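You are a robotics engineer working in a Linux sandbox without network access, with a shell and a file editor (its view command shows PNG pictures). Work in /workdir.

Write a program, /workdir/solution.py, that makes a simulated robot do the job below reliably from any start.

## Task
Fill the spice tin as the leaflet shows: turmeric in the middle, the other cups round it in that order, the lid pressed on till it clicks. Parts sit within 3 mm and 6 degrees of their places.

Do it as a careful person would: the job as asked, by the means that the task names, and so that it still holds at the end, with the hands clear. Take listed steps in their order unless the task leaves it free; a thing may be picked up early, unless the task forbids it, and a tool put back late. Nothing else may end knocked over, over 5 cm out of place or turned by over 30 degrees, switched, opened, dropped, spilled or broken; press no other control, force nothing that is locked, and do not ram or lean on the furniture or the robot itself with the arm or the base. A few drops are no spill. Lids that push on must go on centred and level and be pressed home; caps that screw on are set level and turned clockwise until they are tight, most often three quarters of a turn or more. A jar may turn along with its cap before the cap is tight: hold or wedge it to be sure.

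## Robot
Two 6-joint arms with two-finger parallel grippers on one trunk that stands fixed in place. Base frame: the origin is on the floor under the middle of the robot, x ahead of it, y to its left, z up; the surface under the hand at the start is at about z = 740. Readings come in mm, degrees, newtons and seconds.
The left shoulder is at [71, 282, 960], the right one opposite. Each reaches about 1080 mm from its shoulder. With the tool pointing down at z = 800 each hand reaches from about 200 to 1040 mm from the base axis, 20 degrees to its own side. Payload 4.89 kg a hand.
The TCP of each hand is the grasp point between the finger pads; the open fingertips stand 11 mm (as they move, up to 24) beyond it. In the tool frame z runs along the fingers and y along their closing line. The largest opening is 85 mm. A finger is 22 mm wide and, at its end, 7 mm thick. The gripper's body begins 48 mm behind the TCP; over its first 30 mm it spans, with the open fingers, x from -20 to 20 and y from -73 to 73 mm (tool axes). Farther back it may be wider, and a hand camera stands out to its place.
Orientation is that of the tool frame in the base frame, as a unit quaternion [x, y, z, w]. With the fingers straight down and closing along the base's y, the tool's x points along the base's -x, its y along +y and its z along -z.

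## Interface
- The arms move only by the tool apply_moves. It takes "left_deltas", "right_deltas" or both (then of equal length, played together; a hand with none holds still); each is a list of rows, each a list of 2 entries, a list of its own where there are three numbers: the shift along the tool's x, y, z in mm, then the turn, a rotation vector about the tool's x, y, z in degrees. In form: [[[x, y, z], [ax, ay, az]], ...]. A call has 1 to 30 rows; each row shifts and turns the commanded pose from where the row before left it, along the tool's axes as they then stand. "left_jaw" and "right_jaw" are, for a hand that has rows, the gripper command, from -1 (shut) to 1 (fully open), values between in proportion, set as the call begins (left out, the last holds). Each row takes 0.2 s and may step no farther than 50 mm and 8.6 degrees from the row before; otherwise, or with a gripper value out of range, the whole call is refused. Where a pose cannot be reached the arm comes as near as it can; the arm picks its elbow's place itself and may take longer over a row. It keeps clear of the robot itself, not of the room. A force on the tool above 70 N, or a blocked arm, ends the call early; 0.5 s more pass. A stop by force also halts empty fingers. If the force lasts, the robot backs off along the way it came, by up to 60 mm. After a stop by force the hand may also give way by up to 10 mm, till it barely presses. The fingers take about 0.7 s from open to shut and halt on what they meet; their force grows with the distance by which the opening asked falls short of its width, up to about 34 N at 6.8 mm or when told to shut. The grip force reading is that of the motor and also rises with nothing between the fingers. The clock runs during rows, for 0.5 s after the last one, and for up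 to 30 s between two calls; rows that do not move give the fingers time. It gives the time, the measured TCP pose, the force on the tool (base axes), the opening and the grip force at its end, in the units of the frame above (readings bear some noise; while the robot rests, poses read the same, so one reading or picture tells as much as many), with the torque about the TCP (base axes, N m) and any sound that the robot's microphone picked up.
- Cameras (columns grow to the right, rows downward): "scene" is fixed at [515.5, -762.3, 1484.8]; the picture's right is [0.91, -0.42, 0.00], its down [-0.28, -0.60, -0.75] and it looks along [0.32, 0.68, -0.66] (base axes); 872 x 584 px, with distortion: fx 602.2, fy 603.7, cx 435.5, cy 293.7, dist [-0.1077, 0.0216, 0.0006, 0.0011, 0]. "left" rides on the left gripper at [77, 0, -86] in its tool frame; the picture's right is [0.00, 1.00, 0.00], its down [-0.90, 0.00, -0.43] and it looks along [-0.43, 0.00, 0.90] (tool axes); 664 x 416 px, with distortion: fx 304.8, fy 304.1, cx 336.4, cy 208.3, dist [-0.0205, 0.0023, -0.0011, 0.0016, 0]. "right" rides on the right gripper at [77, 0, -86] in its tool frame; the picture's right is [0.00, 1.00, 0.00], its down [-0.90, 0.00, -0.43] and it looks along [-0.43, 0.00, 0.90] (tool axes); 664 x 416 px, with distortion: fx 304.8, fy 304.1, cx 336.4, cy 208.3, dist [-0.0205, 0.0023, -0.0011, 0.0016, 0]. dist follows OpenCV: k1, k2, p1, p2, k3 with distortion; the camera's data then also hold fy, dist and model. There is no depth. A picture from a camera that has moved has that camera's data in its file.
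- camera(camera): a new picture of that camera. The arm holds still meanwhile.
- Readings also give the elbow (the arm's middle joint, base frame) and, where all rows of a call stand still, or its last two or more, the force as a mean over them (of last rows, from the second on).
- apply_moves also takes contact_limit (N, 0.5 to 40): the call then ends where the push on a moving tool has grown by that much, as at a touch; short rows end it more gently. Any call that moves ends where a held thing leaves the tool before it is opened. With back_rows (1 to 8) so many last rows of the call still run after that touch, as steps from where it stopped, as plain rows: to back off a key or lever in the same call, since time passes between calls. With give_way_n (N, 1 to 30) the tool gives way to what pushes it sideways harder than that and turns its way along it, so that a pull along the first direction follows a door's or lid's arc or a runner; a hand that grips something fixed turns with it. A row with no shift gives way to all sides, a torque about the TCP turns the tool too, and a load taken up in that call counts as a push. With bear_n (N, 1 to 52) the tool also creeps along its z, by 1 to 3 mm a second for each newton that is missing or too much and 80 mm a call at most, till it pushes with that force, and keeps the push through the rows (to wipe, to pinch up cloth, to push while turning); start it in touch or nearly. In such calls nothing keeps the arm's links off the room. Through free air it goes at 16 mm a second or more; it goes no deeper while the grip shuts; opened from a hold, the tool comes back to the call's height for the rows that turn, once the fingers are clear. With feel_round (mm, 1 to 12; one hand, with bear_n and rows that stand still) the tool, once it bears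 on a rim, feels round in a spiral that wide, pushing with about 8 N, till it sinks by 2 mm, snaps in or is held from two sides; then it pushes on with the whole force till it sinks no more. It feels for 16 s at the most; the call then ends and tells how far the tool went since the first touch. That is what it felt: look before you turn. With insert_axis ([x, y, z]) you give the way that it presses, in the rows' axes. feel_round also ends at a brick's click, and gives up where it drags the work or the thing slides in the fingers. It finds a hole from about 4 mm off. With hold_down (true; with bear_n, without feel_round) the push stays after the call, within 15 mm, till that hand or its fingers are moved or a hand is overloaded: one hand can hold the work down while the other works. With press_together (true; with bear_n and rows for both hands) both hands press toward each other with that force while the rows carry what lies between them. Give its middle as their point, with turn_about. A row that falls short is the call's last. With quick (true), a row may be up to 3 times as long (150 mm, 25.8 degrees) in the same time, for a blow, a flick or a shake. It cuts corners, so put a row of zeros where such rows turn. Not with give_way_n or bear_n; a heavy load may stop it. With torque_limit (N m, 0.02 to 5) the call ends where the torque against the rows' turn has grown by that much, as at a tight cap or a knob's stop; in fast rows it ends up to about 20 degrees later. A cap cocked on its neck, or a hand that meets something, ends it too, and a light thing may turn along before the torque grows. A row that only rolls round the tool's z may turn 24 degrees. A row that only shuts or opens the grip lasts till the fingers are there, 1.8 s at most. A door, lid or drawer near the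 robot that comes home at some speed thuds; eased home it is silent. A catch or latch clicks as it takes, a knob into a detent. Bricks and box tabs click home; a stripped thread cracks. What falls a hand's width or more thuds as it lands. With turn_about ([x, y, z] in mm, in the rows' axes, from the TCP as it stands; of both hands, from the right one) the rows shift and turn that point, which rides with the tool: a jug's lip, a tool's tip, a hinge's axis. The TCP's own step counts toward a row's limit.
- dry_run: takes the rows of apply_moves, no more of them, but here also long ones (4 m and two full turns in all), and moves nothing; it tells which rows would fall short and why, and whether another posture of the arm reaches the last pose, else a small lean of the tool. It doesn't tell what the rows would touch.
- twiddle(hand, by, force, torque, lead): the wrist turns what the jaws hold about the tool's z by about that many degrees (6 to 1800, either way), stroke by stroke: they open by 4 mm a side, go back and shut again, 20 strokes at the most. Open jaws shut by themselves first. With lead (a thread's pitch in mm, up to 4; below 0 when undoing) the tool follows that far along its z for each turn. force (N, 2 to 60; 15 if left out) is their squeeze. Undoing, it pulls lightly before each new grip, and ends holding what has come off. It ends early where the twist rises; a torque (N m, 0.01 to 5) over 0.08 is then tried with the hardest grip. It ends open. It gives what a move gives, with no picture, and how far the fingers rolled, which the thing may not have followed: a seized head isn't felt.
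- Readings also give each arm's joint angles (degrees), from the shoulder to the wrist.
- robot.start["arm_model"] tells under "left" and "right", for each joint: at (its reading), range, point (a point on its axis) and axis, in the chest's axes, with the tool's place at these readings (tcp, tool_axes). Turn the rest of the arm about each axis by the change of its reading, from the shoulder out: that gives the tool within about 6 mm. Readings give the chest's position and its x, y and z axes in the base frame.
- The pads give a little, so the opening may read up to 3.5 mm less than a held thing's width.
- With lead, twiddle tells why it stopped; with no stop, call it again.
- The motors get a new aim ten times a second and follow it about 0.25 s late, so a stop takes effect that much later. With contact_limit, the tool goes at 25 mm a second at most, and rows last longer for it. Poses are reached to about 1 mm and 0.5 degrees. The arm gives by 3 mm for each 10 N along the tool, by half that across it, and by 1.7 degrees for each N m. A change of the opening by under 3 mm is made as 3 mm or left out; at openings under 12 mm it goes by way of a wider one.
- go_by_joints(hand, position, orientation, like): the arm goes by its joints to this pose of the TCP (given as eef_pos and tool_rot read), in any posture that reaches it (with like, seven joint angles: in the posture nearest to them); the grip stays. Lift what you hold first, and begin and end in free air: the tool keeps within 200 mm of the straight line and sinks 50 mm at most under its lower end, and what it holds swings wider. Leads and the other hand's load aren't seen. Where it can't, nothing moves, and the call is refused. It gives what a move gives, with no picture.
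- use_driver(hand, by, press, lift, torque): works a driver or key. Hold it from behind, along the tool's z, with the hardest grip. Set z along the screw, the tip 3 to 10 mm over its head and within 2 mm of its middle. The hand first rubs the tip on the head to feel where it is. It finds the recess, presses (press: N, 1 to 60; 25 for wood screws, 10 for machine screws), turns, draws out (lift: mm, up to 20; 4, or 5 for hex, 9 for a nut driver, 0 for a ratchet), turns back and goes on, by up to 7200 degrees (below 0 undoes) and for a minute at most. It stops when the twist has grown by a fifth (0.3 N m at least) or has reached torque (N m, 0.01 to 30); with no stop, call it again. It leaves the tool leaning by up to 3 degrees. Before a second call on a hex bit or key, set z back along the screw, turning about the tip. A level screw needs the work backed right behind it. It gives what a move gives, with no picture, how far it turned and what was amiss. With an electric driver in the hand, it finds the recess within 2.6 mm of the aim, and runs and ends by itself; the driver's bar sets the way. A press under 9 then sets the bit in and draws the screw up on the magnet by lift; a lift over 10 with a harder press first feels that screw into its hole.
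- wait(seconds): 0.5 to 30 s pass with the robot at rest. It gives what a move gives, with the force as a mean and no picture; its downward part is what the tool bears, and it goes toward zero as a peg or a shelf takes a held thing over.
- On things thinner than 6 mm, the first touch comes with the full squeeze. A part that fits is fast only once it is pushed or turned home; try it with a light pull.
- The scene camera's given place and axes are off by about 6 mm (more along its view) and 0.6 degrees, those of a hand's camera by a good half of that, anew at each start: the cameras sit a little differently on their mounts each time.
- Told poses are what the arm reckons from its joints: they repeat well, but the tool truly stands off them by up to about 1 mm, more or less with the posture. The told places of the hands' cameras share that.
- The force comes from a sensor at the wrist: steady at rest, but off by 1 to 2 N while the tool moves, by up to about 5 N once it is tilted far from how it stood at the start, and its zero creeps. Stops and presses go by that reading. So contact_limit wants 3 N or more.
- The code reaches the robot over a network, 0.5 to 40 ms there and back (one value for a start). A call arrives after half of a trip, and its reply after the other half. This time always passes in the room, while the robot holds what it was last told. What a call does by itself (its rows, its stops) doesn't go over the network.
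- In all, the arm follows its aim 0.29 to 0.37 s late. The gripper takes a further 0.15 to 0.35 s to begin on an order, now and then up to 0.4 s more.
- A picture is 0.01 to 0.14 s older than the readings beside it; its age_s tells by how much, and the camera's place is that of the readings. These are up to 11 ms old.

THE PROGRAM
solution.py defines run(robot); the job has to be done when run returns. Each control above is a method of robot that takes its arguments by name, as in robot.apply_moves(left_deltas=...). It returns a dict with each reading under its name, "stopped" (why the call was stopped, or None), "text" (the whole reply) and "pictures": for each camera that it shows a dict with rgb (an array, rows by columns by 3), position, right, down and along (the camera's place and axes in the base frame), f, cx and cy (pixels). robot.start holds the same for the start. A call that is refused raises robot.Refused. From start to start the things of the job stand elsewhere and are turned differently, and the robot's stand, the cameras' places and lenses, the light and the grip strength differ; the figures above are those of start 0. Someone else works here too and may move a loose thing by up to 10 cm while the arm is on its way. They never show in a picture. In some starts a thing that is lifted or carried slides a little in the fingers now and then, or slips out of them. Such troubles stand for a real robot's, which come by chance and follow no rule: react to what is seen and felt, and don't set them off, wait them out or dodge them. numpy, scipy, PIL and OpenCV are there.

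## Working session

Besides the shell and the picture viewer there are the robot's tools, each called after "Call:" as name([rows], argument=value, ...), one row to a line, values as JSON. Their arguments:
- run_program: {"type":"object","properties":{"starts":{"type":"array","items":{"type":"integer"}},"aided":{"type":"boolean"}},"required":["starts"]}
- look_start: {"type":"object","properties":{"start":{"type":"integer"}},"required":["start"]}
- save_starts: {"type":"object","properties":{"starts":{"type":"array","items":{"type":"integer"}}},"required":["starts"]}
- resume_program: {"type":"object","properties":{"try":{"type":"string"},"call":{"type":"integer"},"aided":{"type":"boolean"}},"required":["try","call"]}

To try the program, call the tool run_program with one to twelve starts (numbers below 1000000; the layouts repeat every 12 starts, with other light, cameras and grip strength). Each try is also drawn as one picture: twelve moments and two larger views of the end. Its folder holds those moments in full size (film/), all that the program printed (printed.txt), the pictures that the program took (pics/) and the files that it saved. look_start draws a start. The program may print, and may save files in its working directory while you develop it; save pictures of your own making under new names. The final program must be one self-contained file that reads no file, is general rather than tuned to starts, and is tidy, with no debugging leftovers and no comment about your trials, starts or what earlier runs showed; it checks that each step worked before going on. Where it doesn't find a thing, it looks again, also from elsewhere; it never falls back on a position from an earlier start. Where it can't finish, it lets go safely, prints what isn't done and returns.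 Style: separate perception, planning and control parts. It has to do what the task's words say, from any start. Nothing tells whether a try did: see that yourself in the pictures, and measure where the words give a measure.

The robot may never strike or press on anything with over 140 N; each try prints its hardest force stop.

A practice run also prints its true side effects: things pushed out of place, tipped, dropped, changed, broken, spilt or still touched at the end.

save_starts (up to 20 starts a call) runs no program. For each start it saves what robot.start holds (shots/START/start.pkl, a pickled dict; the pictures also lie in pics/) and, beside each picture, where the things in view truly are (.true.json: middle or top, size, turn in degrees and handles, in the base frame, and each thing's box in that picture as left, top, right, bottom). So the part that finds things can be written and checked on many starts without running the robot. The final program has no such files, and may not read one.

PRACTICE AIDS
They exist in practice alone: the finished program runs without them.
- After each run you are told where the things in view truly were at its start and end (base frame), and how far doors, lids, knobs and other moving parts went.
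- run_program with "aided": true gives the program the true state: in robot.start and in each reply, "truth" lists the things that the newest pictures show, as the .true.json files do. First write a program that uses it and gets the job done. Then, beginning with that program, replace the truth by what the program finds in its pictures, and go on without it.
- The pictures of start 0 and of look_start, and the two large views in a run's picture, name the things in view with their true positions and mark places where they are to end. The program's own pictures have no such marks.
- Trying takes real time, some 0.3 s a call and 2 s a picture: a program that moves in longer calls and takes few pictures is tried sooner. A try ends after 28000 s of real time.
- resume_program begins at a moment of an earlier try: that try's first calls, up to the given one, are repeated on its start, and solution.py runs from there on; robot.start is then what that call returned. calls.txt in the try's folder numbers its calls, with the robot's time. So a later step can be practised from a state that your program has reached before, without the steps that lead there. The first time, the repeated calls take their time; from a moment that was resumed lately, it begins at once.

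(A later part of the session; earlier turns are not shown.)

```bash
cd /workdir && wc -l src/*.py && cat build.sh && cat src/a_head.py && cat src/b_perception.py
```

```text
  101 src/a_head.py
  422 src/b_perception.py
  269 src/c_planning.py
  413 src/d_control.py
   54 src/z_dev.py
 1259 total
#!/bin/bash
cd /workdir; cat src/a_head.py src/b_perception.py src/c_planning.py src/d_control.py > solution.py
[ "$1" = dev ] && cat src/z_dev.py >> solution.py
python3 -m py_compile solution.py
"""Fill the spice tin as its leaflet shows and press the lid on till it clicks.

Lengths are in mm, angles in degrees and places in the base frame, unless a name says otherwise.
"""
import itertools
from dataclasses import dataclass, field, replace

import cv2
import numpy as np
from scipy.optimize import linear_sum_assignment
from scipy.spatial.transform import Rotation

# ======================================================================================
# The job and its parts
# ======================================================================================

# The leaflet's order: the middle seat first, then clockwise from the far side of the tin.
SPICES = ("turmeric", "chilli", "salt", "mustard", "lentil", "fennel", "cumin")

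TABLE_Z = 740.0
CUP_RADIUS, CUP_MOUTH, CUP_HEIGHT, SPICE_HEIGHT = 24.0, 23.0, 38.0, 26.4
TIN_RADIUS, TIN_MOUTH, TIN_HEIGHT = 98.0, 97.0, 49.0
TIN_FLOOR, TRAY_HEIGHT, WELL_RADIUS, WELL_PITCH = 5.0, 18.5, 24.5, 60.0
LID_RADIUS, LID_HEIGHT, LID_RING_HEIGHT, PANE_RADIUS, KNOB_RADIUS = 101.5, 34.0, 13.0, 78.0, 14.0
LID_SEAT = 40.0  # height of the lid's lower edge when it lies on the tin

UP = np.array([0.0, 0.0, 1.0])


class Trouble(Exception):
    """A step didn't work; the message says what was seen or felt."""


def unit(degrees):
    """The level unit vector(s) with this bearing."""
    angle = np.radians(degrees)
    return np.stack([np.cos(angle), np.sin(angle)], axis=-1)


def bearing(vector):
    return np.degrees(np.arctan2(vector[..., 1], vector[..., 0]))


def wrap(degrees, period=360.0):
    return (degrees + period / 2) % period - period / 2


def distance(a, b):
    return float(np.linalg.norm(np.subtract(a, b)))


def above(xy, height):
    """The point at this height over the table."""
    return np.array([xy[0], xy[1], TABLE_Z + height])


def rotation(vector):
    return Rotation.from_rotvec(vector, degrees=True).as_matrix()


def turn_between(a, b):
    """The rotation vector, in the axes of a, that takes a to b."""
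    return Rotation.from_matrix(a.T @ b).as_rotvec(degrees=True)


@dataclass(frozen=True)
class Tin:
    xy: np.ndarray
    yaw: float  # bearing of the first seat of the ring

    def seat(self, spice):
        index = SPICES.index(spice)
        return self.xy + (WELL_PITCH * unit(self.yaw - 60.0 * (index - 1)) if index else 0.0)


def finger_reach(width):
    """How far the fingertips stand beyond the TCP at this opening."""
    return float(np.interp(width, [0, 20, 30, 48, 60, 85], [23.5, 23.8, 23.0, 20.8, 18.5, 10.5]))


def hand_blocks(width):
    """The hand as blocks in the tool frame, each from a lower to an upper face of four corners."""
    tip, half = finger_reach(width), width / 2

    def face(x0, x1, y0, y1, z):
        return [[x0, y0, z], [x1, y0, z], [x1, y1, z], [x0, y1, z]]

    finger = np.array([
        [face(-11, 11, half, half + 7.5, tip), face(-11, 11, half, half + 7.5, tip - 38)],
        [face(-7, 7, half + 7, half + 14, tip - 5), face(-13, 13, half, half + 35, tip - 46)],
        [face(-20, 20, half, half + 35, tip - 42), face(-20, 20, 0, 73, -90)],
    ])
    body = np.array([
        [face(-20, 20, -25, 25, -48), face(-38, 38, -42, 42, -100)],
        [face(-40, 40, -40, 40, -100), face(-45, 45, -45, 45, -290)],
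        [face(-58, -30, -20, 20, -82), face(-58, -30, -20, 20, -126)],
        [face(66, 100, -16, 16, -82), face(66, 106, -16, 16, -122)],
    ])
    return np.concatenate([finger, finger * [1, -1, 1], body])


# ======================================================================================
# Perception
# ======================================================================================

# Each spice against the table top: log(red/green), log(green/blue) and log brightness.
SPICE_TINTS = {
    "turmeric": (0.28, 1.49, -0.64), "chilli": (1.12, 0.0, -1.0), "salt": (-0.03, -0.12, 0.1),
    "mustard": (0.03, -0.11, -1.33), "lentil": (0.65, 0.55, -0.62), "fennel": (-0.22, 0.63, -0.65),
    "cumin": (0.25, 0.28, -0.86),
}
TINT_SPREAD = np.array([0.07, 0.12, 0.25])
LID_EDGES = ((10.5, 77.8), (13.0, 97.5), (33.4, 13.5))  # heights and radii
WORK_CENTRE, WORK_HALF = np.array([830.0, 0.0]), np.array([380.0, 620.0])


def camera_axes(picture):
    return np.array([picture[name] for name in ("right", "down", "along")], float)


class View:
    """A picture, with the place of its camera corrected by the error of the mount."""

    def __init__(self, picture, mount, table_colour=None):
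        self.picture, self.mount = picture, mount
        self.rgb = np.asarray(picture["rgb"], np.float32)
        self.smooth = cv2.GaussianBlur(self.rgb, (0, 0), 0.7)
        self.clear = np.zeros(self.rgb.shape[:2], np.uint8)
        self.clear[3:-3, 3:-3] = 1
        self.position, self.axes = self.place(mount)
        self.table_colour = self.commonest_colour() if table_colour is None else table_colour

    def place(self, mount):
        axes = camera_axes(self.picture)
        return np.asarray(self.picture["position"], float) + mount[:3] @ axes, rotation(mount[3:]).T @ axes

    def project(self, points, mount=None):
        position, axes = (self.position, self.axes) if mount is None else self.place(mount)
        local = (points - position) @ axes.T
        depth = np.maximum(local[..., 2], 1.0)
        x, y = np.clip(local[..., 0] / depth, -3, 3), np.clip(local[..., 1] / depth, -3, 3)
        lens = self.picture
        k1, k2, p1, p2, k3 = lens.get("dist", np.zeros(5))
        r2 = x * x + y * y
        gain = 1 + r2 * (k1 + r2 * (k2 + r2 * k3))
        u = x * gain + 2 * p1 * x * y + p2 * (r2 + 2 * x * x)
        v = y * gain + p1 * (r2 + 2 * y * y) + 2 * p2 * x * y
        return np.stack([lens["f"] * u + lens["cx"], lens.get("fy", lens["f"]) * v + lens["cy"]], axis=-1)

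    def mask(self, points):
        """Leaves out what a convex thing with these corners covers."""
        outline = cv2.convexHull(np.round(self.project(points.reshape(-1, 3))).astype(np.int32))
        cv2.fillConvexPoly(self.clear, outline, 0)
        cv2.polylines(self.clear, [outline], True, 0, 7)

    def mask_fingers(self, tool, width):
        position, axes = tool
        for block in hand_blocks(width)[:6]:
            self.mask(position + block @ axes.T)

    def mask_cup(self, foot, axes):
        self.mask(np.stack([circle(foot + rise * axes[:, 2], CUP_RADIUS, axes) for rise in (0.0, CUP_HEIGHT)]))

    def mask_lid(self, foot, axes):
        """Leaves out all but what shows through the lid's pane."""
        self.mask(np.stack([circle(foot + rise * axes[:, 2], KNOB_RADIUS, axes) for rise in (10.0, LID_HEIGHT)]))
        pane = np.zeros_like(self.clear)
        edge = self.project(circle(foot + LID_RING_HEIGHT * axes[:, 2], PANE_RADIUS - 3.0, axes))
        cv2.fillPoly(pane, [np.round(edge).astype(np.int32)], 1)
        self.clear &= pane

    @staticmethod
    def sample(image, pixels, how=cv2.INTER_LINEAR):
        grid = np.atleast_2d(pixels).astype(np.float32).reshape(len(pixels), -1, 2)
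        return cv2.remap(image, grid, None, how).reshape(pixels.shape[:-1] + image.shape[2:])

    def shows(self, points):
        return self.sample(self.clear, self.project(points), cv2.INTER_NEAREST) > 0

    def colours(self, points):
        points = points.reshape(-1, 3)
        return self.sample(self.smooth, self.project(points))[self.shows(points)]

    def commonest_colour(self):
        return np.median(self.colours(Grid(WORK_CENTRE - (30, 0), (220, 380), 8.0).points(0.0)), axis=0)

    def tint(self, points):
        """The colour at these points against that of the table, or None where they are hidden."""
        colours = self.colours(points)
        if len(colours) < 0.3 * points[..., 0].size:
            return None
        red, green, blue = np.log(np.median(colours, axis=0) / self.table_colour + 0.08)
        return np.array([red - green, green - blue, (red + green + blue) / 3])


class Grid:
    """A level patch of the room, in cells."""

    def __init__(self, centre, half, step):
        cells = np.ceil(np.broadcast_to(half, 2) / step).astype(int)
        self.origin, self.step, self.shape = np.asarray(centre) - cells * step, step, tuple(2 * cells + 1)

    def place(self, cells):
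        return self.origin + np.asarray(cells) * self.step

    def points(self, height):
        xy = self.place(np.moveaxis(np.indices(self.shape), 0, -1))
        return np.dstack([xy, np.full(self.shape, TABLE_Z + height)])

    def read(self, values, xy):
        cells = np.round((xy - self.origin) / self.step).astype(int).clip(0, np.subtract(self.shape, 1))
        return values[cells[..., 0], cells[..., 1]]

    def peaks(self, score, least, apart, most):
        """The best places, each clear of the better ones."""
        score, reach, places = score.copy(), int(apart / self.step), []
        while len(places) < most and score.max() > least + 1e-6:
            i, j = np.unravel_index(score.argmax(), score.shape)
            places.append(self.place((i, j)))
            score[max(i - reach, 0):i + reach + 1, max(j - reach, 0):j + reach + 1] = least
        return places


def circle(centre, radius, axes=np.eye(3), count=72):
    return centre + radius * unit(np.arange(count) * 360.0 / count) @ axes[:, :2].T


def disc(centre, radius, inner=0.0, axes=np.eye(3)):
    return np.stack([circle(centre, r, axes, 24) for r in np.linspace(max(inner, radius / 5), radius, 5)])


def circle_score(view, grid, height, radius):
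    """For each cell, the share of a level circle round it along which an edge runs."""
    points = grid.points(height)
    pixels = view.project(points)
    per_cell = view.picture["f"] * grid.step / (view.position[2] - TABLE_Z - height)
    image = view.sample(cv2.GaussianBlur(view.rgb, (0, 0), max(0.7, 0.45 * per_cell)), pixels)
    shown = cv2.erode(view.sample(view.clear, pixels, cv2.INTER_NEAREST), np.ones((3, 3))) > 0
    if not shown.any():
        return np.zeros(grid.shape, np.float32)
    dx, dy = cv2.Sobel(image, cv2.CV_32F, 0, 1), cv2.Sobel(image, cv2.CV_32F, 1, 0)
    xx, yy, xy = (dx * dx).sum(-1), (dy * dy).sum(-1), (dx * dy).sum(-1)
    weight = shown / (xx + yy + 6.0 * np.median((xx + yy)[shown]) + 1.0)
    reach = int(radius / grid.step) + 3
    x, y = np.mgrid[-reach:reach + 1, -reach:reach + 1]
    band = np.exp(-0.5 * ((np.hypot(x, y) - radius / grid.step) / 0.7) ** 2)
    kernel = band / band.sum() * np.exp(2j * np.arctan2(y, x))
    return sum(cv2.filter2D((part * weight).astype(np.float32), -1, factor, borderType=cv2.BORDER_CONSTANT)
               for part, factor in ((xx - yy, kernel.real), (2 * xy, kernel.imag)))


def unhidden(view, points, posts):
    """Which points the camera sees past upright cylinders (xy, radius, lower and upper z)."""
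    ray = view.position - points
    run, rise = ray[..., :2], ray[..., 2]
    seen = view.shows(points)
    for xy, radius, low, high in posts:
        nearest = ((xy - points[..., :2]) * run).sum(-1) / np.maximum((run * run).sum(-1), 1e-6)
        share = np.clip(nearest, np.maximum((low - points[..., 2]) / rise, 0), (high - points[..., 2]) / rise)
        gap = np.linalg.norm(points[..., :2] + share[..., None] * run - xy, axis=-1)
        seen &= (gap > radius + 1.5) | (points[..., 2] > high - 1.0)
    return seen


def through_ring(view, points, xy, height, radius):
    """Which points the camera sees through a level opening."""
    ray = view.position - points
    share = (TABLE_Z + height - points[..., 2]) / ray[..., 2]
    return np.linalg.norm(points[..., :2] + share[..., None] * ray[..., :2] - xy, axis=-1) < radius - 1.5


def nearest_edges(view, pixels, reach):
    """For closed curves in the picture: the edge beside each point, its normal and whether it is plain."""
    along = np.roll(pixels, -1, axis=1) - np.roll(pixels, 1, axis=1)
    along = (along / np.maximum(np.linalg.norm(along, axis=-1, keepdims=True), 1e-9)).reshape(-1, 2)
    pixels, normal = pixels.reshape(-1, 2), along[:, ::-1] * [1, -1]
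    offsets = np.arange(-reach - 0.75, reach + 0.76, 0.25)
    line = pixels[:, None] + offsets[:, None] * normal[:, None]
    profile = np.mean([view.sample(view.smooth, line + side * along[:, None], cv2.INTER_CUBIC)
                       for side in (-1.5, 0.0, 1.5)], axis=0)
    slope, offsets = np.linalg.norm(profile[:, 4:] - profile[:, :-4], axis=-1), offsets[2:-2]
    peak = (slope[:, 1:-1] >= slope[:, :-2]) & (slope[:, 1:-1] > slope[:, 2:])
    merit = peak * slope[:, 1:-1] * np.exp(-0.5 * (offsets[1:-1] / reach) ** 2)
    best = merit.argmax(axis=1)
    plain = merit.max(axis=1) > 0.028 * view.table_colour.mean()
    return pixels + offsets[best + 1, None] * normal, normal, plain


@dataclass(frozen=True)
class Fit:
    values: np.ndarray
    support: float  # share of the visible outline that lies on an edge
    count: int  # number of its points that do


def fit_outline(views, outline, start, spread, visible, reaches=(6.0, 3.0, 2.0), mount=None):
    """Moves the curves outline(values) onto the edges in the pictures.

    spread is how far each value may be off, visible(view, values) tells the points to use,
    and mount(values) is the cameras' mount error where that is being fitted too.
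    """
    start = values = np.array(start, float)

    def misses(trial):
        points, error = outline(trial).reshape(-1, 3), mount(trial) if mount else None
        return np.concatenate([((view.project(points[used], error) - edge) * normal).sum(-1)
                               for view, used, edge, normal in matches])

    for reach in reaches:
        matches, shown = [], 0
        for view in views:
            pixels = view.project(outline(values), mount(values) if mount else None)
            edge, normal, plain = nearest_edges(view, pixels, reach)
            seen = visible(view, values).ravel()
            shown += seen.sum()
            matches.append((view, seen & plain, edge[seen & plain], normal[seen & plain]))
        miss, stiffness = misses(values), 0.1 + shown / 100.0
        slopes = np.stack([(misses(values + 0.01 * step) - miss) / 0.01 for step in np.diag(spread)], axis=1)
        change = np.zeros(len(values))
        for scale in np.geomspace(reach, max(0.5, reach / 4), 8):
            weighted = slopes.T / (1.0 + ((miss + slopes @ change) / scale) ** 2)
            change = -np.linalg.solve(weighted @ slopes + stiffness * np.eye(len(values)),
                                      weighted @ miss + stiffness * (values - start) / spread)
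        values = values + change * spread
    count = int((np.abs(misses(values)) < 1.2).sum())
    return Fit(values, count / max(shown, 1), count)


def tint_misses(tint):
    """How far a tint is from that of each spice, in spreads."""
    known = np.array([SPICE_TINTS[spice] for spice in SPICES])
    spread = TINT_SPREAD + 0.12 * np.abs(known) * [1, 1, 0]
    return np.linalg.norm((tint - known) / spread, axis=1)


def spice_at(view, centre, axes=np.eye(3)):
    """The spice that shows in a cup's mouth at this place, or None."""
    tint = view.tint(disc(centre, 0.75 * CUP_MOUTH, axes=axes))
    if tint is None or tint_misses(tint).min() > 4.0:
        return None
    return SPICES[tint_misses(tint).argmin()]


def cup_outline(foot, axes=np.eye(3), mouth=CUP_MOUTH):
    """A cup's rim, the line of its spice and its lower edge."""
    return np.stack([circle(foot + height * axes[:, 2], radius, axes) for height, radius in
                     ((CUP_HEIGHT, mouth), (SPICE_HEIGHT, CUP_MOUTH), (0.0, CUP_MOUTH))])


def cup_visible(view, foot, axes=np.eye(3)):
    """Which points of a cup's outline the cup itself doesn't hide."""
    points = cup_outline(np.zeros(3))
    ray = (view.position - foot) @ axes - points
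    across = points[..., :2] + ray[..., :2] * (CUP_HEIGHT - points[..., 2:]) / np.maximum(ray[..., 2:], 1.0)
    facing = (ray[2, :, :2] * points[2, :, :2]).sum(-1) / CUP_MOUTH / np.linalg.norm(ray[2], axis=-1)
    return np.stack([np.ones(len(facing), bool), np.linalg.norm(across[1], axis=-1) < CUP_MOUTH - 2.5, facing > 0.12])


def fit_cup(view, xy, height=0.0):
    """An upright cup with its foot at this height: x, y and the radius at which its mouth shows."""
    def outline(values):
        return cup_outline(above(values, height), mouth=values[2])

    def visible(view, values):
        seen = cup_visible(view, above(values, height)) & view.shows(outline(values))
        seen[2] &= height != TIN_FLOOR
        return seen

    return fit_outline([view], outline, [*xy, CUP_MOUTH + 0.2], np.array([4.0, 4.0, 0.3]), visible, (4.0, 3.0, 2.0))


def find_cups(view, grid, spices, tin):
    """The cups of these spices that stand on the table in view, as {spice: xy}."""
    score = sum(weight * circle_score(view, grid, height, CUP_MOUTH + 0.2)
                for height, weight in ((CUP_HEIGHT, 1.0), (SPICE_HEIGHT, 0.6), (0.0, 0.6)))
    places, costs = [], []
    for xy in grid.peaks(score, 0.7, 30.0, 40):
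        inside = view.tint(disc(above(xy, CUP_HEIGHT), 0.75 * CUP_MOUTH))
        around = view.tint(disc(above(xy, CUP_HEIGHT), 42.0, 30.0))
        if inside is None or around is None or distance(xy, tin.xy) < TIN_RADIUS + 15.0:
            continue
        off_table = np.linalg.norm(around / [0.06, 0.06, 0.4])
        if off_table < 2.5 and np.linalg.norm((inside - around) / [0.06, 0.06, 0.4]) > 0.9:
            places.append(xy)
            costs.append(tint_misses(inside) + 4.0 * (1.2 - grid.read(score, xy)) + off_table)
    if not places:
        return {}
    costs = np.minimum(costs, 3.5)
    found = {SPICES[j]: places[i] for i, j in zip(*linear_sum_assignment(costs)) if costs[i, j] < 3.5}
    return {spice: fit_cup(view, xy).values[:2] for spice, xy in found.items() if spice in spices}


def tin_outline(tin, seated):
    """The tin's rim, then each seat's well or the mouth of the cup in it."""
    seats = [circle(above(tin.seat(spice), TIN_FLOOR + CUP_HEIGHT), CUP_MOUTH) if spice in seated
             else circle(above(tin.seat(spice), TRAY_HEIGHT), WELL_RADIUS) for spice in SPICES]
    return np.stack([circle(above(tin.xy, TIN_HEIGHT), TIN_MOUTH)] + seats)


def tin_visible(view, tin, seated):
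    points = tin_outline(tin, seated)
    cups = [(tin.seat(spice), CUP_RADIUS, TABLE_Z, TABLE_Z + TIN_FLOOR + CUP_HEIGHT) for spice in seated]
    seen = unhidden(view, points, cups)
    seen[1:] &= through_ring(view, points[1:], tin.xy, TIN_HEIGHT, TIN_MOUTH)
    return seen


def fit_tin(view, tin, seated):
    """The tin near a given place, or None."""
    def pose(values):
        return Tin(values[:2], values[2])

    fit = fit_outline([view], lambda values: tin_outline(pose(values), seated), [*tin.xy, tin.yaw],
                      np.array([4.0, 4.0, 3.0]), lambda view, values: tin_visible(view, pose(values), seated))
    return pose(fit.values) if fit.support > 0.5 and fit.count > 60 else None


def find_tin(view, grid, seated, yaw):
    """The tin anywhere on the grid, or None. Its ring starts at the chilli, else nearest to this yaw."""
    rim = cv2.dilate(circle_score(view, grid, TIN_HEIGHT, TIN_MOUTH), np.ones((3, 3)))
    seats = circle_score(view, grid, TRAY_HEIGHT, WELL_RADIUS)
    if seated:
        seats = np.maximum(seats, circle_score(view, grid, TIN_FLOOR + CUP_HEIGHT, CUP_MOUTH))
    yaws = yaw + np.arange(-30.0, 30.0, 1.5)
    pattern = np.array([[Tin(np.zeros(2), turn).seat(spice) for spice in SPICES] for turn in yaws])
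    nearby = grid.step * np.array(list(itertools.product(range(-3, 4), repeat=2)))
    best, found = 0.0, None
    for peak in grid.peaks(rim, 0.05, 12.0, 8):
        centres = peak + nearby
        score = 3.0 * grid.read(seats, centres[:, None, None] + pattern).mean(-1) + grid.read(rim, centres)[:, None]
        i, j = np.unravel_index(score.argmax(), score.shape)
        if score[i, j] > best:
            best, found = score[i, j], Tin(centres[i], yaws[j])
    if found is None:
        return None
    turns = [replace(found, yaw=found.yaw + turn) for turn in (0, 60, -60, 120, -120, 180)]
    return fit_tin(view, max(turns, key=lambda tin: len(seen_seated(view, tin, seated))), seated)


def seen_seated(view, tin, spices):
    """Those of the spices that show at their own seats."""
    return [spice for spice in spices if spice_at(view, above(tin.seat(spice), TIN_FLOOR + CUP_HEIGHT)) == spice]


def fit_mount(views, tin, seated):
    """The mount error of a hand's camera and the tin, from views of it from several sides; or None."""
    def pose(values):
        return Tin(values[:2], values[2])

    fit = fit_outline(views, lambda values: tin_outline(pose(values), seated), [*tin.xy, tin.yaw, *np.zeros(6)],
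                      np.array([6.0, 6.0, 3.0, 1.5, 1.5, 1.5, 0.1, 0.1, 0.1]),
                      lambda view, values: tin_visible(view, pose(values), seated),
                      (12.0, 8.0, 5.0, 3.0, 2.0), lambda values: values[3:])
    return (fit.values[3:], pose(fit.values)) if fit.support > 0.6 else None


def lid_outline(foot, axes=np.eye(3)):
    """Both edges of the lid's ring and the top of its knob; foot is the middle of its lower edge."""
    return np.stack([circle(foot + height * axes[:, 2], radius, axes) for height, radius in LID_EDGES])


def lid_visible(view, foot, axes=np.eye(3)):
    """Which points of the lid's outline show; the black knob's near edge doesn't."""
    points = lid_outline(foot, axes)
    seen = view.shows(points)
    seen[2] &= (points[2] - points[2].mean(axis=0)) @ (view.position - points[2].mean(axis=0)) < 0
    return seen


def fit_lid(view, xy, height=0.0):
    return fit_outline([view], lambda values: lid_outline(above(values, height)), xy, np.full(2, 4.0),
                       lambda view, values: lid_visible(view, above(values, height)), (8.0, 4.0, 2.0))


def find_lid(view, grid, height=0.0):
    """The middle of the lid lying level at this height, or None."""
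    score = sum(weight * circle_score(view, grid, height + rise, radius)
                for (rise, radius), weight in zip(LID_EDGES, (1.0, 0.5, 0.5)))
    for xy in grid.peaks(score, 0.45, 20.0, 3):
        knob = view.tint(disc(above(xy, height + LID_HEIGHT), 0.7 * KNOB_RADIUS))
        if knob is not None and knob[2] < -0.6:
            fit = fit_lid(view, xy, height)
            if fit.support > 0.5:
                return fit.values
    return None


@dataclass(frozen=True)
class Hold:
    """How a part sits in the fingers: the middle of its foot and its axes, in the tool frame."""
    foot: np.ndarray
    axes: np.ndarray
    mouth: float = CUP_MOUTH  # radius at which a cup's mouth shows

    def in_room(self, tool):
        position, axes = tool
        return position + axes @ self.foot, axes @ self.axes

    def slid(self, values, height):
        """After a shift and a swing about the closing line through the part's top."""
        axes = rotation([0.0, values[3], 0.0]) @ self.axes
        return replace(self, foot=self.foot + values[:3] + height * (self.axes[:, 2] - axes[:, 2]), axes=axes)


def fit_held_cup(view, tool, hold):
    """How the cup sits in the fingers now, or None."""
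    def place(values):
        return hold.slid(values, CUP_HEIGHT).in_room(tool)

    fit = fit_outline([view], lambda values: cup_outline(*place(values), hold.mouth), np.zeros(4),
                      np.array([1.5, 0.3, 1.5, 1.5]), lambda view, values: cup_visible(view, *place(values)),
                      (6.0, 3.0, 2.0))
    return hold.slid(fit.values, CUP_HEIGHT) if fit.support > 0.5 else None


def fit_held_lid(view, tool, hold):
    """How the lid sits in the fingers now, or None."""
    def place(values):
        return hold.slid(values, LID_HEIGHT).in_room(tool)

    fit = fit_outline([view], lambda values: lid_outline(*place(values)), np.zeros(4), np.array([2.0, 0.5, 2.0, 2.0]),
                      lambda view, values: lid_visible(view, *place(values)), (12.0, 6.0, 3.0, 2.0))
    return hold.slid(fit.values, LID_HEIGHT) if fit.support > 0.5 else None
```

```bash
cd /workdir && cat src/c_planning.py
```

```text
# ======================================================================================
# Planning
# ======================================================================================

CARRY = 64.0  # lift that takes a carried part over the tin's rim
CUP_OPENING, CUP_RELEASE, LID_OPENING = 60.0, 52.0, 48.0
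TILTS = (0.0, 8.0, 15.0, 22.0, -15.0, -25.0, -33.0, -40.0, -46.0)
HEADINGS = np.arange(-180.0, 180.0, 4.0)
CUP_DEPTHS = (15.0, 12.0, 9.0)
KNOB_DEPTH = 15.0
RESTING_COST = 12.0  # of setting a part down on the way, to take it anew


def tool_axes(heading, tilt):
    """The tool turned to this heading and leaning that way; its camera is on the side behind."""
    heading, tilt = np.broadcast_arrays(heading, tilt)
    turn = Rotation.from_euler("yz", np.stack([-tilt, heading], axis=-1), degrees=True)
    return turn.as_matrix() * [-1.0, 1.0, -1.0]


@dataclass(frozen=True)
class Pose:
    """A TCP pose whose closing line is level. The fields may be arrays of several poses."""
    position: np.ndarray
    heading: float
    tilt: float

    @classmethod
    def nearest(cls, position, axes):
        heading = float(bearing(axes[:, 1])) - 90.0
        return cls(position, heading, float(np.degrees(np.arctan2(axes[:2, 2] @ unit(heading), -axes[2, 2]))))

    @property
    def axes(self):
        return tool_axes(self.heading, self.tilt)

    def moved(self, shift):
        return replace(self, position=self.position + shift)

    def raised(self, height):
        return self.moved(height * UP)


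@dataclass(frozen=True)
class Part:
    """An upright round part, as the fingers meet it."""
    name: str
    height: float
    width: float
    opening: float
    depths: tuple


CUP = Part("cup", CUP_HEIGHT, 2 * CUP_RADIUS, CUP_OPENING, CUP_DEPTHS)
LID = Part("lid", LID_HEIGHT, 2 * KNOB_RADIUS, LID_OPENING, (KNOB_DEPTH,))


@dataclass(frozen=True)
class Grip:
    """Which hand holds a part, how far it leans and how much of the part's height its pads cover."""
    hand: str
    tilt: float
    depth: float

    def pose(self, part, foot, heading):
        pad = finger_reach(part.width) - self.depth / 2 * np.cos(np.radians(self.tilt))
        middle = foot + (part.height - self.depth / 2) * UP
        return Pose(middle - pad * tool_axes(heading, self.tilt)[..., 2], heading, self.tilt)


@dataclass(frozen=True)
class Transfer:
    """One carry: the grip, the headings at both ends, and the resting place if it isn't the last."""
    grip: Grip
    pick_heading: float
    place_heading: float
    rest: np.ndarray = None


@dataclass
class World:
    tin: Tin = None
    lid: np.ndarray = None
    cups: dict = field(default_factory=dict)  # those on the table
    seated: list = field(default_factory=list)

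    def posts(self, without=None):
        """The obstacles but the tin's wall, as (xy, radius, top height)."""
        posts = [(xy, CUP_RADIUS, CUP_HEIGHT) for spice, xy in self.cups.items() if spice != without]
        posts += [(self.tin.seat(spice), CUP_RADIUS, TIN_FLOOR + CUP_HEIGHT) for spice in self.seated]
        posts.append((self.tin.xy, TIN_RADIUS, TRAY_HEIGHT))
        if self.lid is not None and without != "lid":
            posts += [(self.lid, LID_RADIUS, LID_RING_HEIGHT + 3.0), (self.lid, KNOB_RADIUS, LID_HEIGHT)]
        return posts

    def clearance(self, points, without=None):
        """The gap from each point to the nearest thing."""
        xy, height = points[..., :2], points[..., 2] - TABLE_Z
        wall = np.abs(np.linalg.norm(xy - self.tin.xy, axis=-1) - TIN_RADIUS + 0.5) - 1.0
        gap = np.minimum(height, np.maximum(wall, height - TIN_HEIGHT))
        for centre, radius, top in self.posts(without):
            gap = np.minimum(gap, np.maximum(np.linalg.norm(xy - centre, axis=-1) - radius, height - top))
        return gap


def hand_points(width):
    """Points along the hand's outer edges, in the tool frame."""
    blocks = hand_blocks(width)
    faces = np.concatenate([blocks, (blocks + np.roll(blocks, 1, axis=2)) / 2], axis=2)
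    shares = np.array([0.0, 0.07, 0.14, 0.22, 0.32, 0.5, 1.0])[:, None, None, None]
    return (faces[:, 0] + shares * (faces[:, 1] - faces[:, 0])).reshape(-1, 3)


class Arm:
    """What one arm can reach, from the robot's own model of it."""

    def __init__(self, start, hand):
        model = start["arm_model"][hand]
        points, axes = np.array(model["point"]), np.array(model["axis"])
        across = axes[1]

        def link(i, j):
            return np.linalg.norm(np.cross(points[j] - points[i], across))

        self.base = np.array(start["chest position"]) + points[0] @ np.array(start["chest axes"])
        self.span = link(1, 3) + link(3, 4)
        self.offset = (points[5] - points[0]) @ across
        self.wrist = abs((points[6] - points[5]) @ axes[5])
        self.length = abs((model["tcp"] - points[5]) @ axes[6])
        self.roll_range = min(np.abs(model["range"][6]))

    def posture(self, pose):
        """For a pose: the stretch that is left in the elbow, and the roll of the last joint."""
        axes = pose.axes
        wrist = pose.position - self.length * axes[..., 2] - self.base
        radius = np.maximum(np.linalg.norm(wrist[..., :2], axis=-1), abs(self.offset))
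        plane = bearing(wrist) - np.degrees(np.arcsin(self.offset / radius))
        across = np.concatenate([unit(plane + 90.0), np.zeros(np.shape(plane) + (1,))], axis=-1)
        link = np.cross(axes[..., 2], across)
        link /= np.linalg.norm(link, axis=-1, keepdims=True)
        stretch = self.span - np.linalg.norm(wrist - self.wrist * link - self.offset * across, axis=-1)
        roll = np.arctan2(-(link * axes[..., 1]).sum(-1), -(link * axes[..., 0]).sum(-1))
        return stretch, np.degrees(roll)

    def outward(self, xy):
        return bearing(xy[..., :2] - self.base[:2])

    def within_reach(self, pose, stretch=5.0):
        """The pose, drawn toward the arm's base as far as it has to be."""
        for _ in range(8):
            short = stretch - self.posture(pose)[0]
            if short <= 0:
                break
            pose = pose.moved(np.append(-(short + 0.2) * unit(self.outward(pose.position)), 0.0))
        return pose

    def path(self, start, goal, step=32.0, turn=7.0):
        """Poses that swing round the base from start to goal, gently at both ends."""
        def polar(pose):
            outward, roll = self.outward(pose.position), self.posture(pose)[1]
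            heading = roll + wrap(pose.heading - outward - roll)
            return np.array([outward, distance(pose.position[:2], self.base[:2]), pose.position[2], heading, pose.tilt])

        first, last = polar(start), polar(goal)
        change = last - first
        swing = np.hypot(change[0] + change[3], change[4])
        length = np.hypot(np.radians(change[0]) * max(first[1], last[1]), np.hypot(change[1], change[2]))
        rows = int(max(length / step, swing / turn)) + 3
        speed = np.minimum(np.minimum(np.arange(rows) + 1, rows - np.arange(rows)), 3)
        poses = []
        for share in np.cumsum(speed) / speed.sum():
            outward, radius, z, heading, tilt = first + share * change
            pose = Pose(np.append(self.base[:2] + radius * unit(outward), z), outward + heading, tilt)
            poses.append(self.within_reach(pose, 3.0))
        return poses

    def park(self):
        return Pose(np.array([self.base[0] + 370.0, self.base[1] * 1.1, TABLE_Z + 200.0]), 0.0, 0.0)


class Planner:
    """Chooses hands, leans and headings that are in reach and keep the fingers clear."""

    def __init__(self, arms, world):
        self.arms, self.world = arms, world

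    def gap(self, pose, width, without):
        """The least gap between the hand at these poses and the things."""
        points = hand_points(width)
        heights = pose.position[..., 2].min() + points @ tool_axes(0.0, pose.tilt)[2]
        low = points[heights < TABLE_Z + TIN_HEIGHT + 20.0]
        if not len(low):
            return np.full(np.shape(pose.heading), 20.0)
        points = pose.position[..., None, :] + low @ np.swapaxes(pose.axes, -1, -2)
        return self.world.clearance(points, without).min(axis=-1)

    def best_heading(self, part, name, grip, foot, in_tin):
        """The cost and the heading of the best way to have the part in this grip at this place."""
        arm, pose = self.arms[grip.hand], grip.pose(part, foot, HEADINGS)
        stretch, roll = arm.posture(pose)
        stretch_above, roll_above = arm.posture(pose.raised(TABLE_Z + CARRY - foot[2]))
        stretch, roll = np.minimum(stretch, stretch_above), np.maximum(np.abs(roll), np.abs(roll_above))
        outward = np.cos(np.radians(HEADINGS - arm.outward(foot))) * grip.tilt
        possible = (stretch > 3.0) & (roll < arm.roll_range - 6.0) & (outward >= 0.2 * abs(grip.tilt))
        if not possible.any():
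            return np.inf, 0.0
        gap = self.gap(pose, CUP_RELEASE if in_tin and part is CUP else part.opening, name)
        wanted = 3.5 if in_tin else 12.0
        cost = 0.5 * np.maximum(16.0 - stretch, 0) + roll / 180.0 + 14.0 * np.maximum(1.0 - gap / wanted, 0) ** 2
        if in_tin:
            cost += (self.world.tin.xy - foot[:2]) @ unit(HEADINGS).T / WELL_PITCH
        cost = np.where(possible & (gap > (-0.5 if in_tin else 2.0)), cost, np.inf)
        return cost.min(), HEADINGS[cost.argmin()]

    def grips(self, part):
        """Every grip, with what its lean and its shallowness cost."""
        return {Grip(hand, tilt, depth): (tilt / 13.0) ** 2 + 0.7 * (part.depths[0] - depth)
                for hand in self.arms for tilt in TILTS for depth in part.depths}

    def transfer(self, part, name, source, target):
        """The next carry that takes a part from its foot's place on the table toward its place in the tin."""
        grips = self.grips(part)
        picks = {grip: self.best_heading(part, name, grip, source, False) for grip in grips}
        places = {grip: self.best_heading(part, name, grip, target, True) for grip in grips}
        direct = min(grips, key=lambda grip: grips[grip] + picks[grip][0] + places[grip][0])
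        first = min(grips, key=lambda grip: 0.3 * grips[grip] + picks[grip][0])
        last = min(grips, key=lambda grip: grips[grip] + places[grip][0])
        direct_cost = grips[direct] + picks[direct][0] + places[direct][0]
        resting_cost = 0.3 * grips[first] + picks[first][0] + grips[last] + places[last][0] + RESTING_COST
        if resting_cost < direct_cost:
            rest, heading = self.resting_place(part, name, first, last, source[:2])
            if rest is not None:
                return Transfer(first, picks[first][1], heading, rest)
        if np.isinf(direct_cost):
            raise Trouble(f"no grip takes the {name} to its place")
        return Transfer(direct, picks[direct][1], places[direct][1])

    def resting_place(self, part, name, first, last, near):
        """A free place among the things that suits both grips, and the first grip's heading there."""
        radius = CUP_RADIUS if part is CUP else LID_RADIUS
        outlines = [circle(above(xy, 0.0), size, count=16) for xy, size, _ in self.world.posts()]
        table = cv2.convexHull(np.concatenate(outlines)[:, :2].astype(np.float32))
        spots = Grid(WORK_CENTRE, WORK_HALF, 15.0).points(0.0).reshape(-1, 3)
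        inside = np.array([cv2.pointPolygonTest(table, (float(x), float(y)), True) for x, y, _ in spots]) - radius
        room = np.min([np.linalg.norm(spots[:, :2] - xy, axis=1) - size - radius
                       for xy, size, _ in self.world.posts(name)], axis=0)
        rough = (np.linalg.norm(spots[:, :2] - near, axis=1) / 150.0 + 0.15 * np.maximum(60.0 - room, 0)
                 + 0.5 * np.maximum(-inside, 0))
        for grip in (first, last):
            arm = self.arms[grip.hand]
            pose = grip.pose(part, spots + CARRY * UP, arm.outward(spots) + (160.0 if grip.tilt < 0 else 0.0))
            rough[arm.posture(pose)[0] < 25.0] = np.inf
        rough[(room < 15.0) | (inside < -20.0)] = np.inf
        best = np.inf, None, None
        for i in np.argsort(rough)[:12]:
            cost, heading = self.best_heading(part, name, first, spots[i], False)
            cost += rough[i] + self.best_heading(part, name, last, spots[i], False)[0]
            if cost < best[0]:
                best = cost, spots[i, :2], heading
        return best[1:]

    def viewpoint(self, hand, xy, turn=0.0, height=160.0, tilt=0.0):
        """A pose in reach whose camera looks at this place, turned by so much from straight outward."""
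        arm = self.arms[hand]
        heading = arm.outward(xy) + turn
        back = (height + 60.0) * np.tan(np.radians(tilt + 18.0)) - 77.0
        return arm.within_reach(Pose(above(xy - back * unit(heading), height), heading, tilt), 15.0)
```

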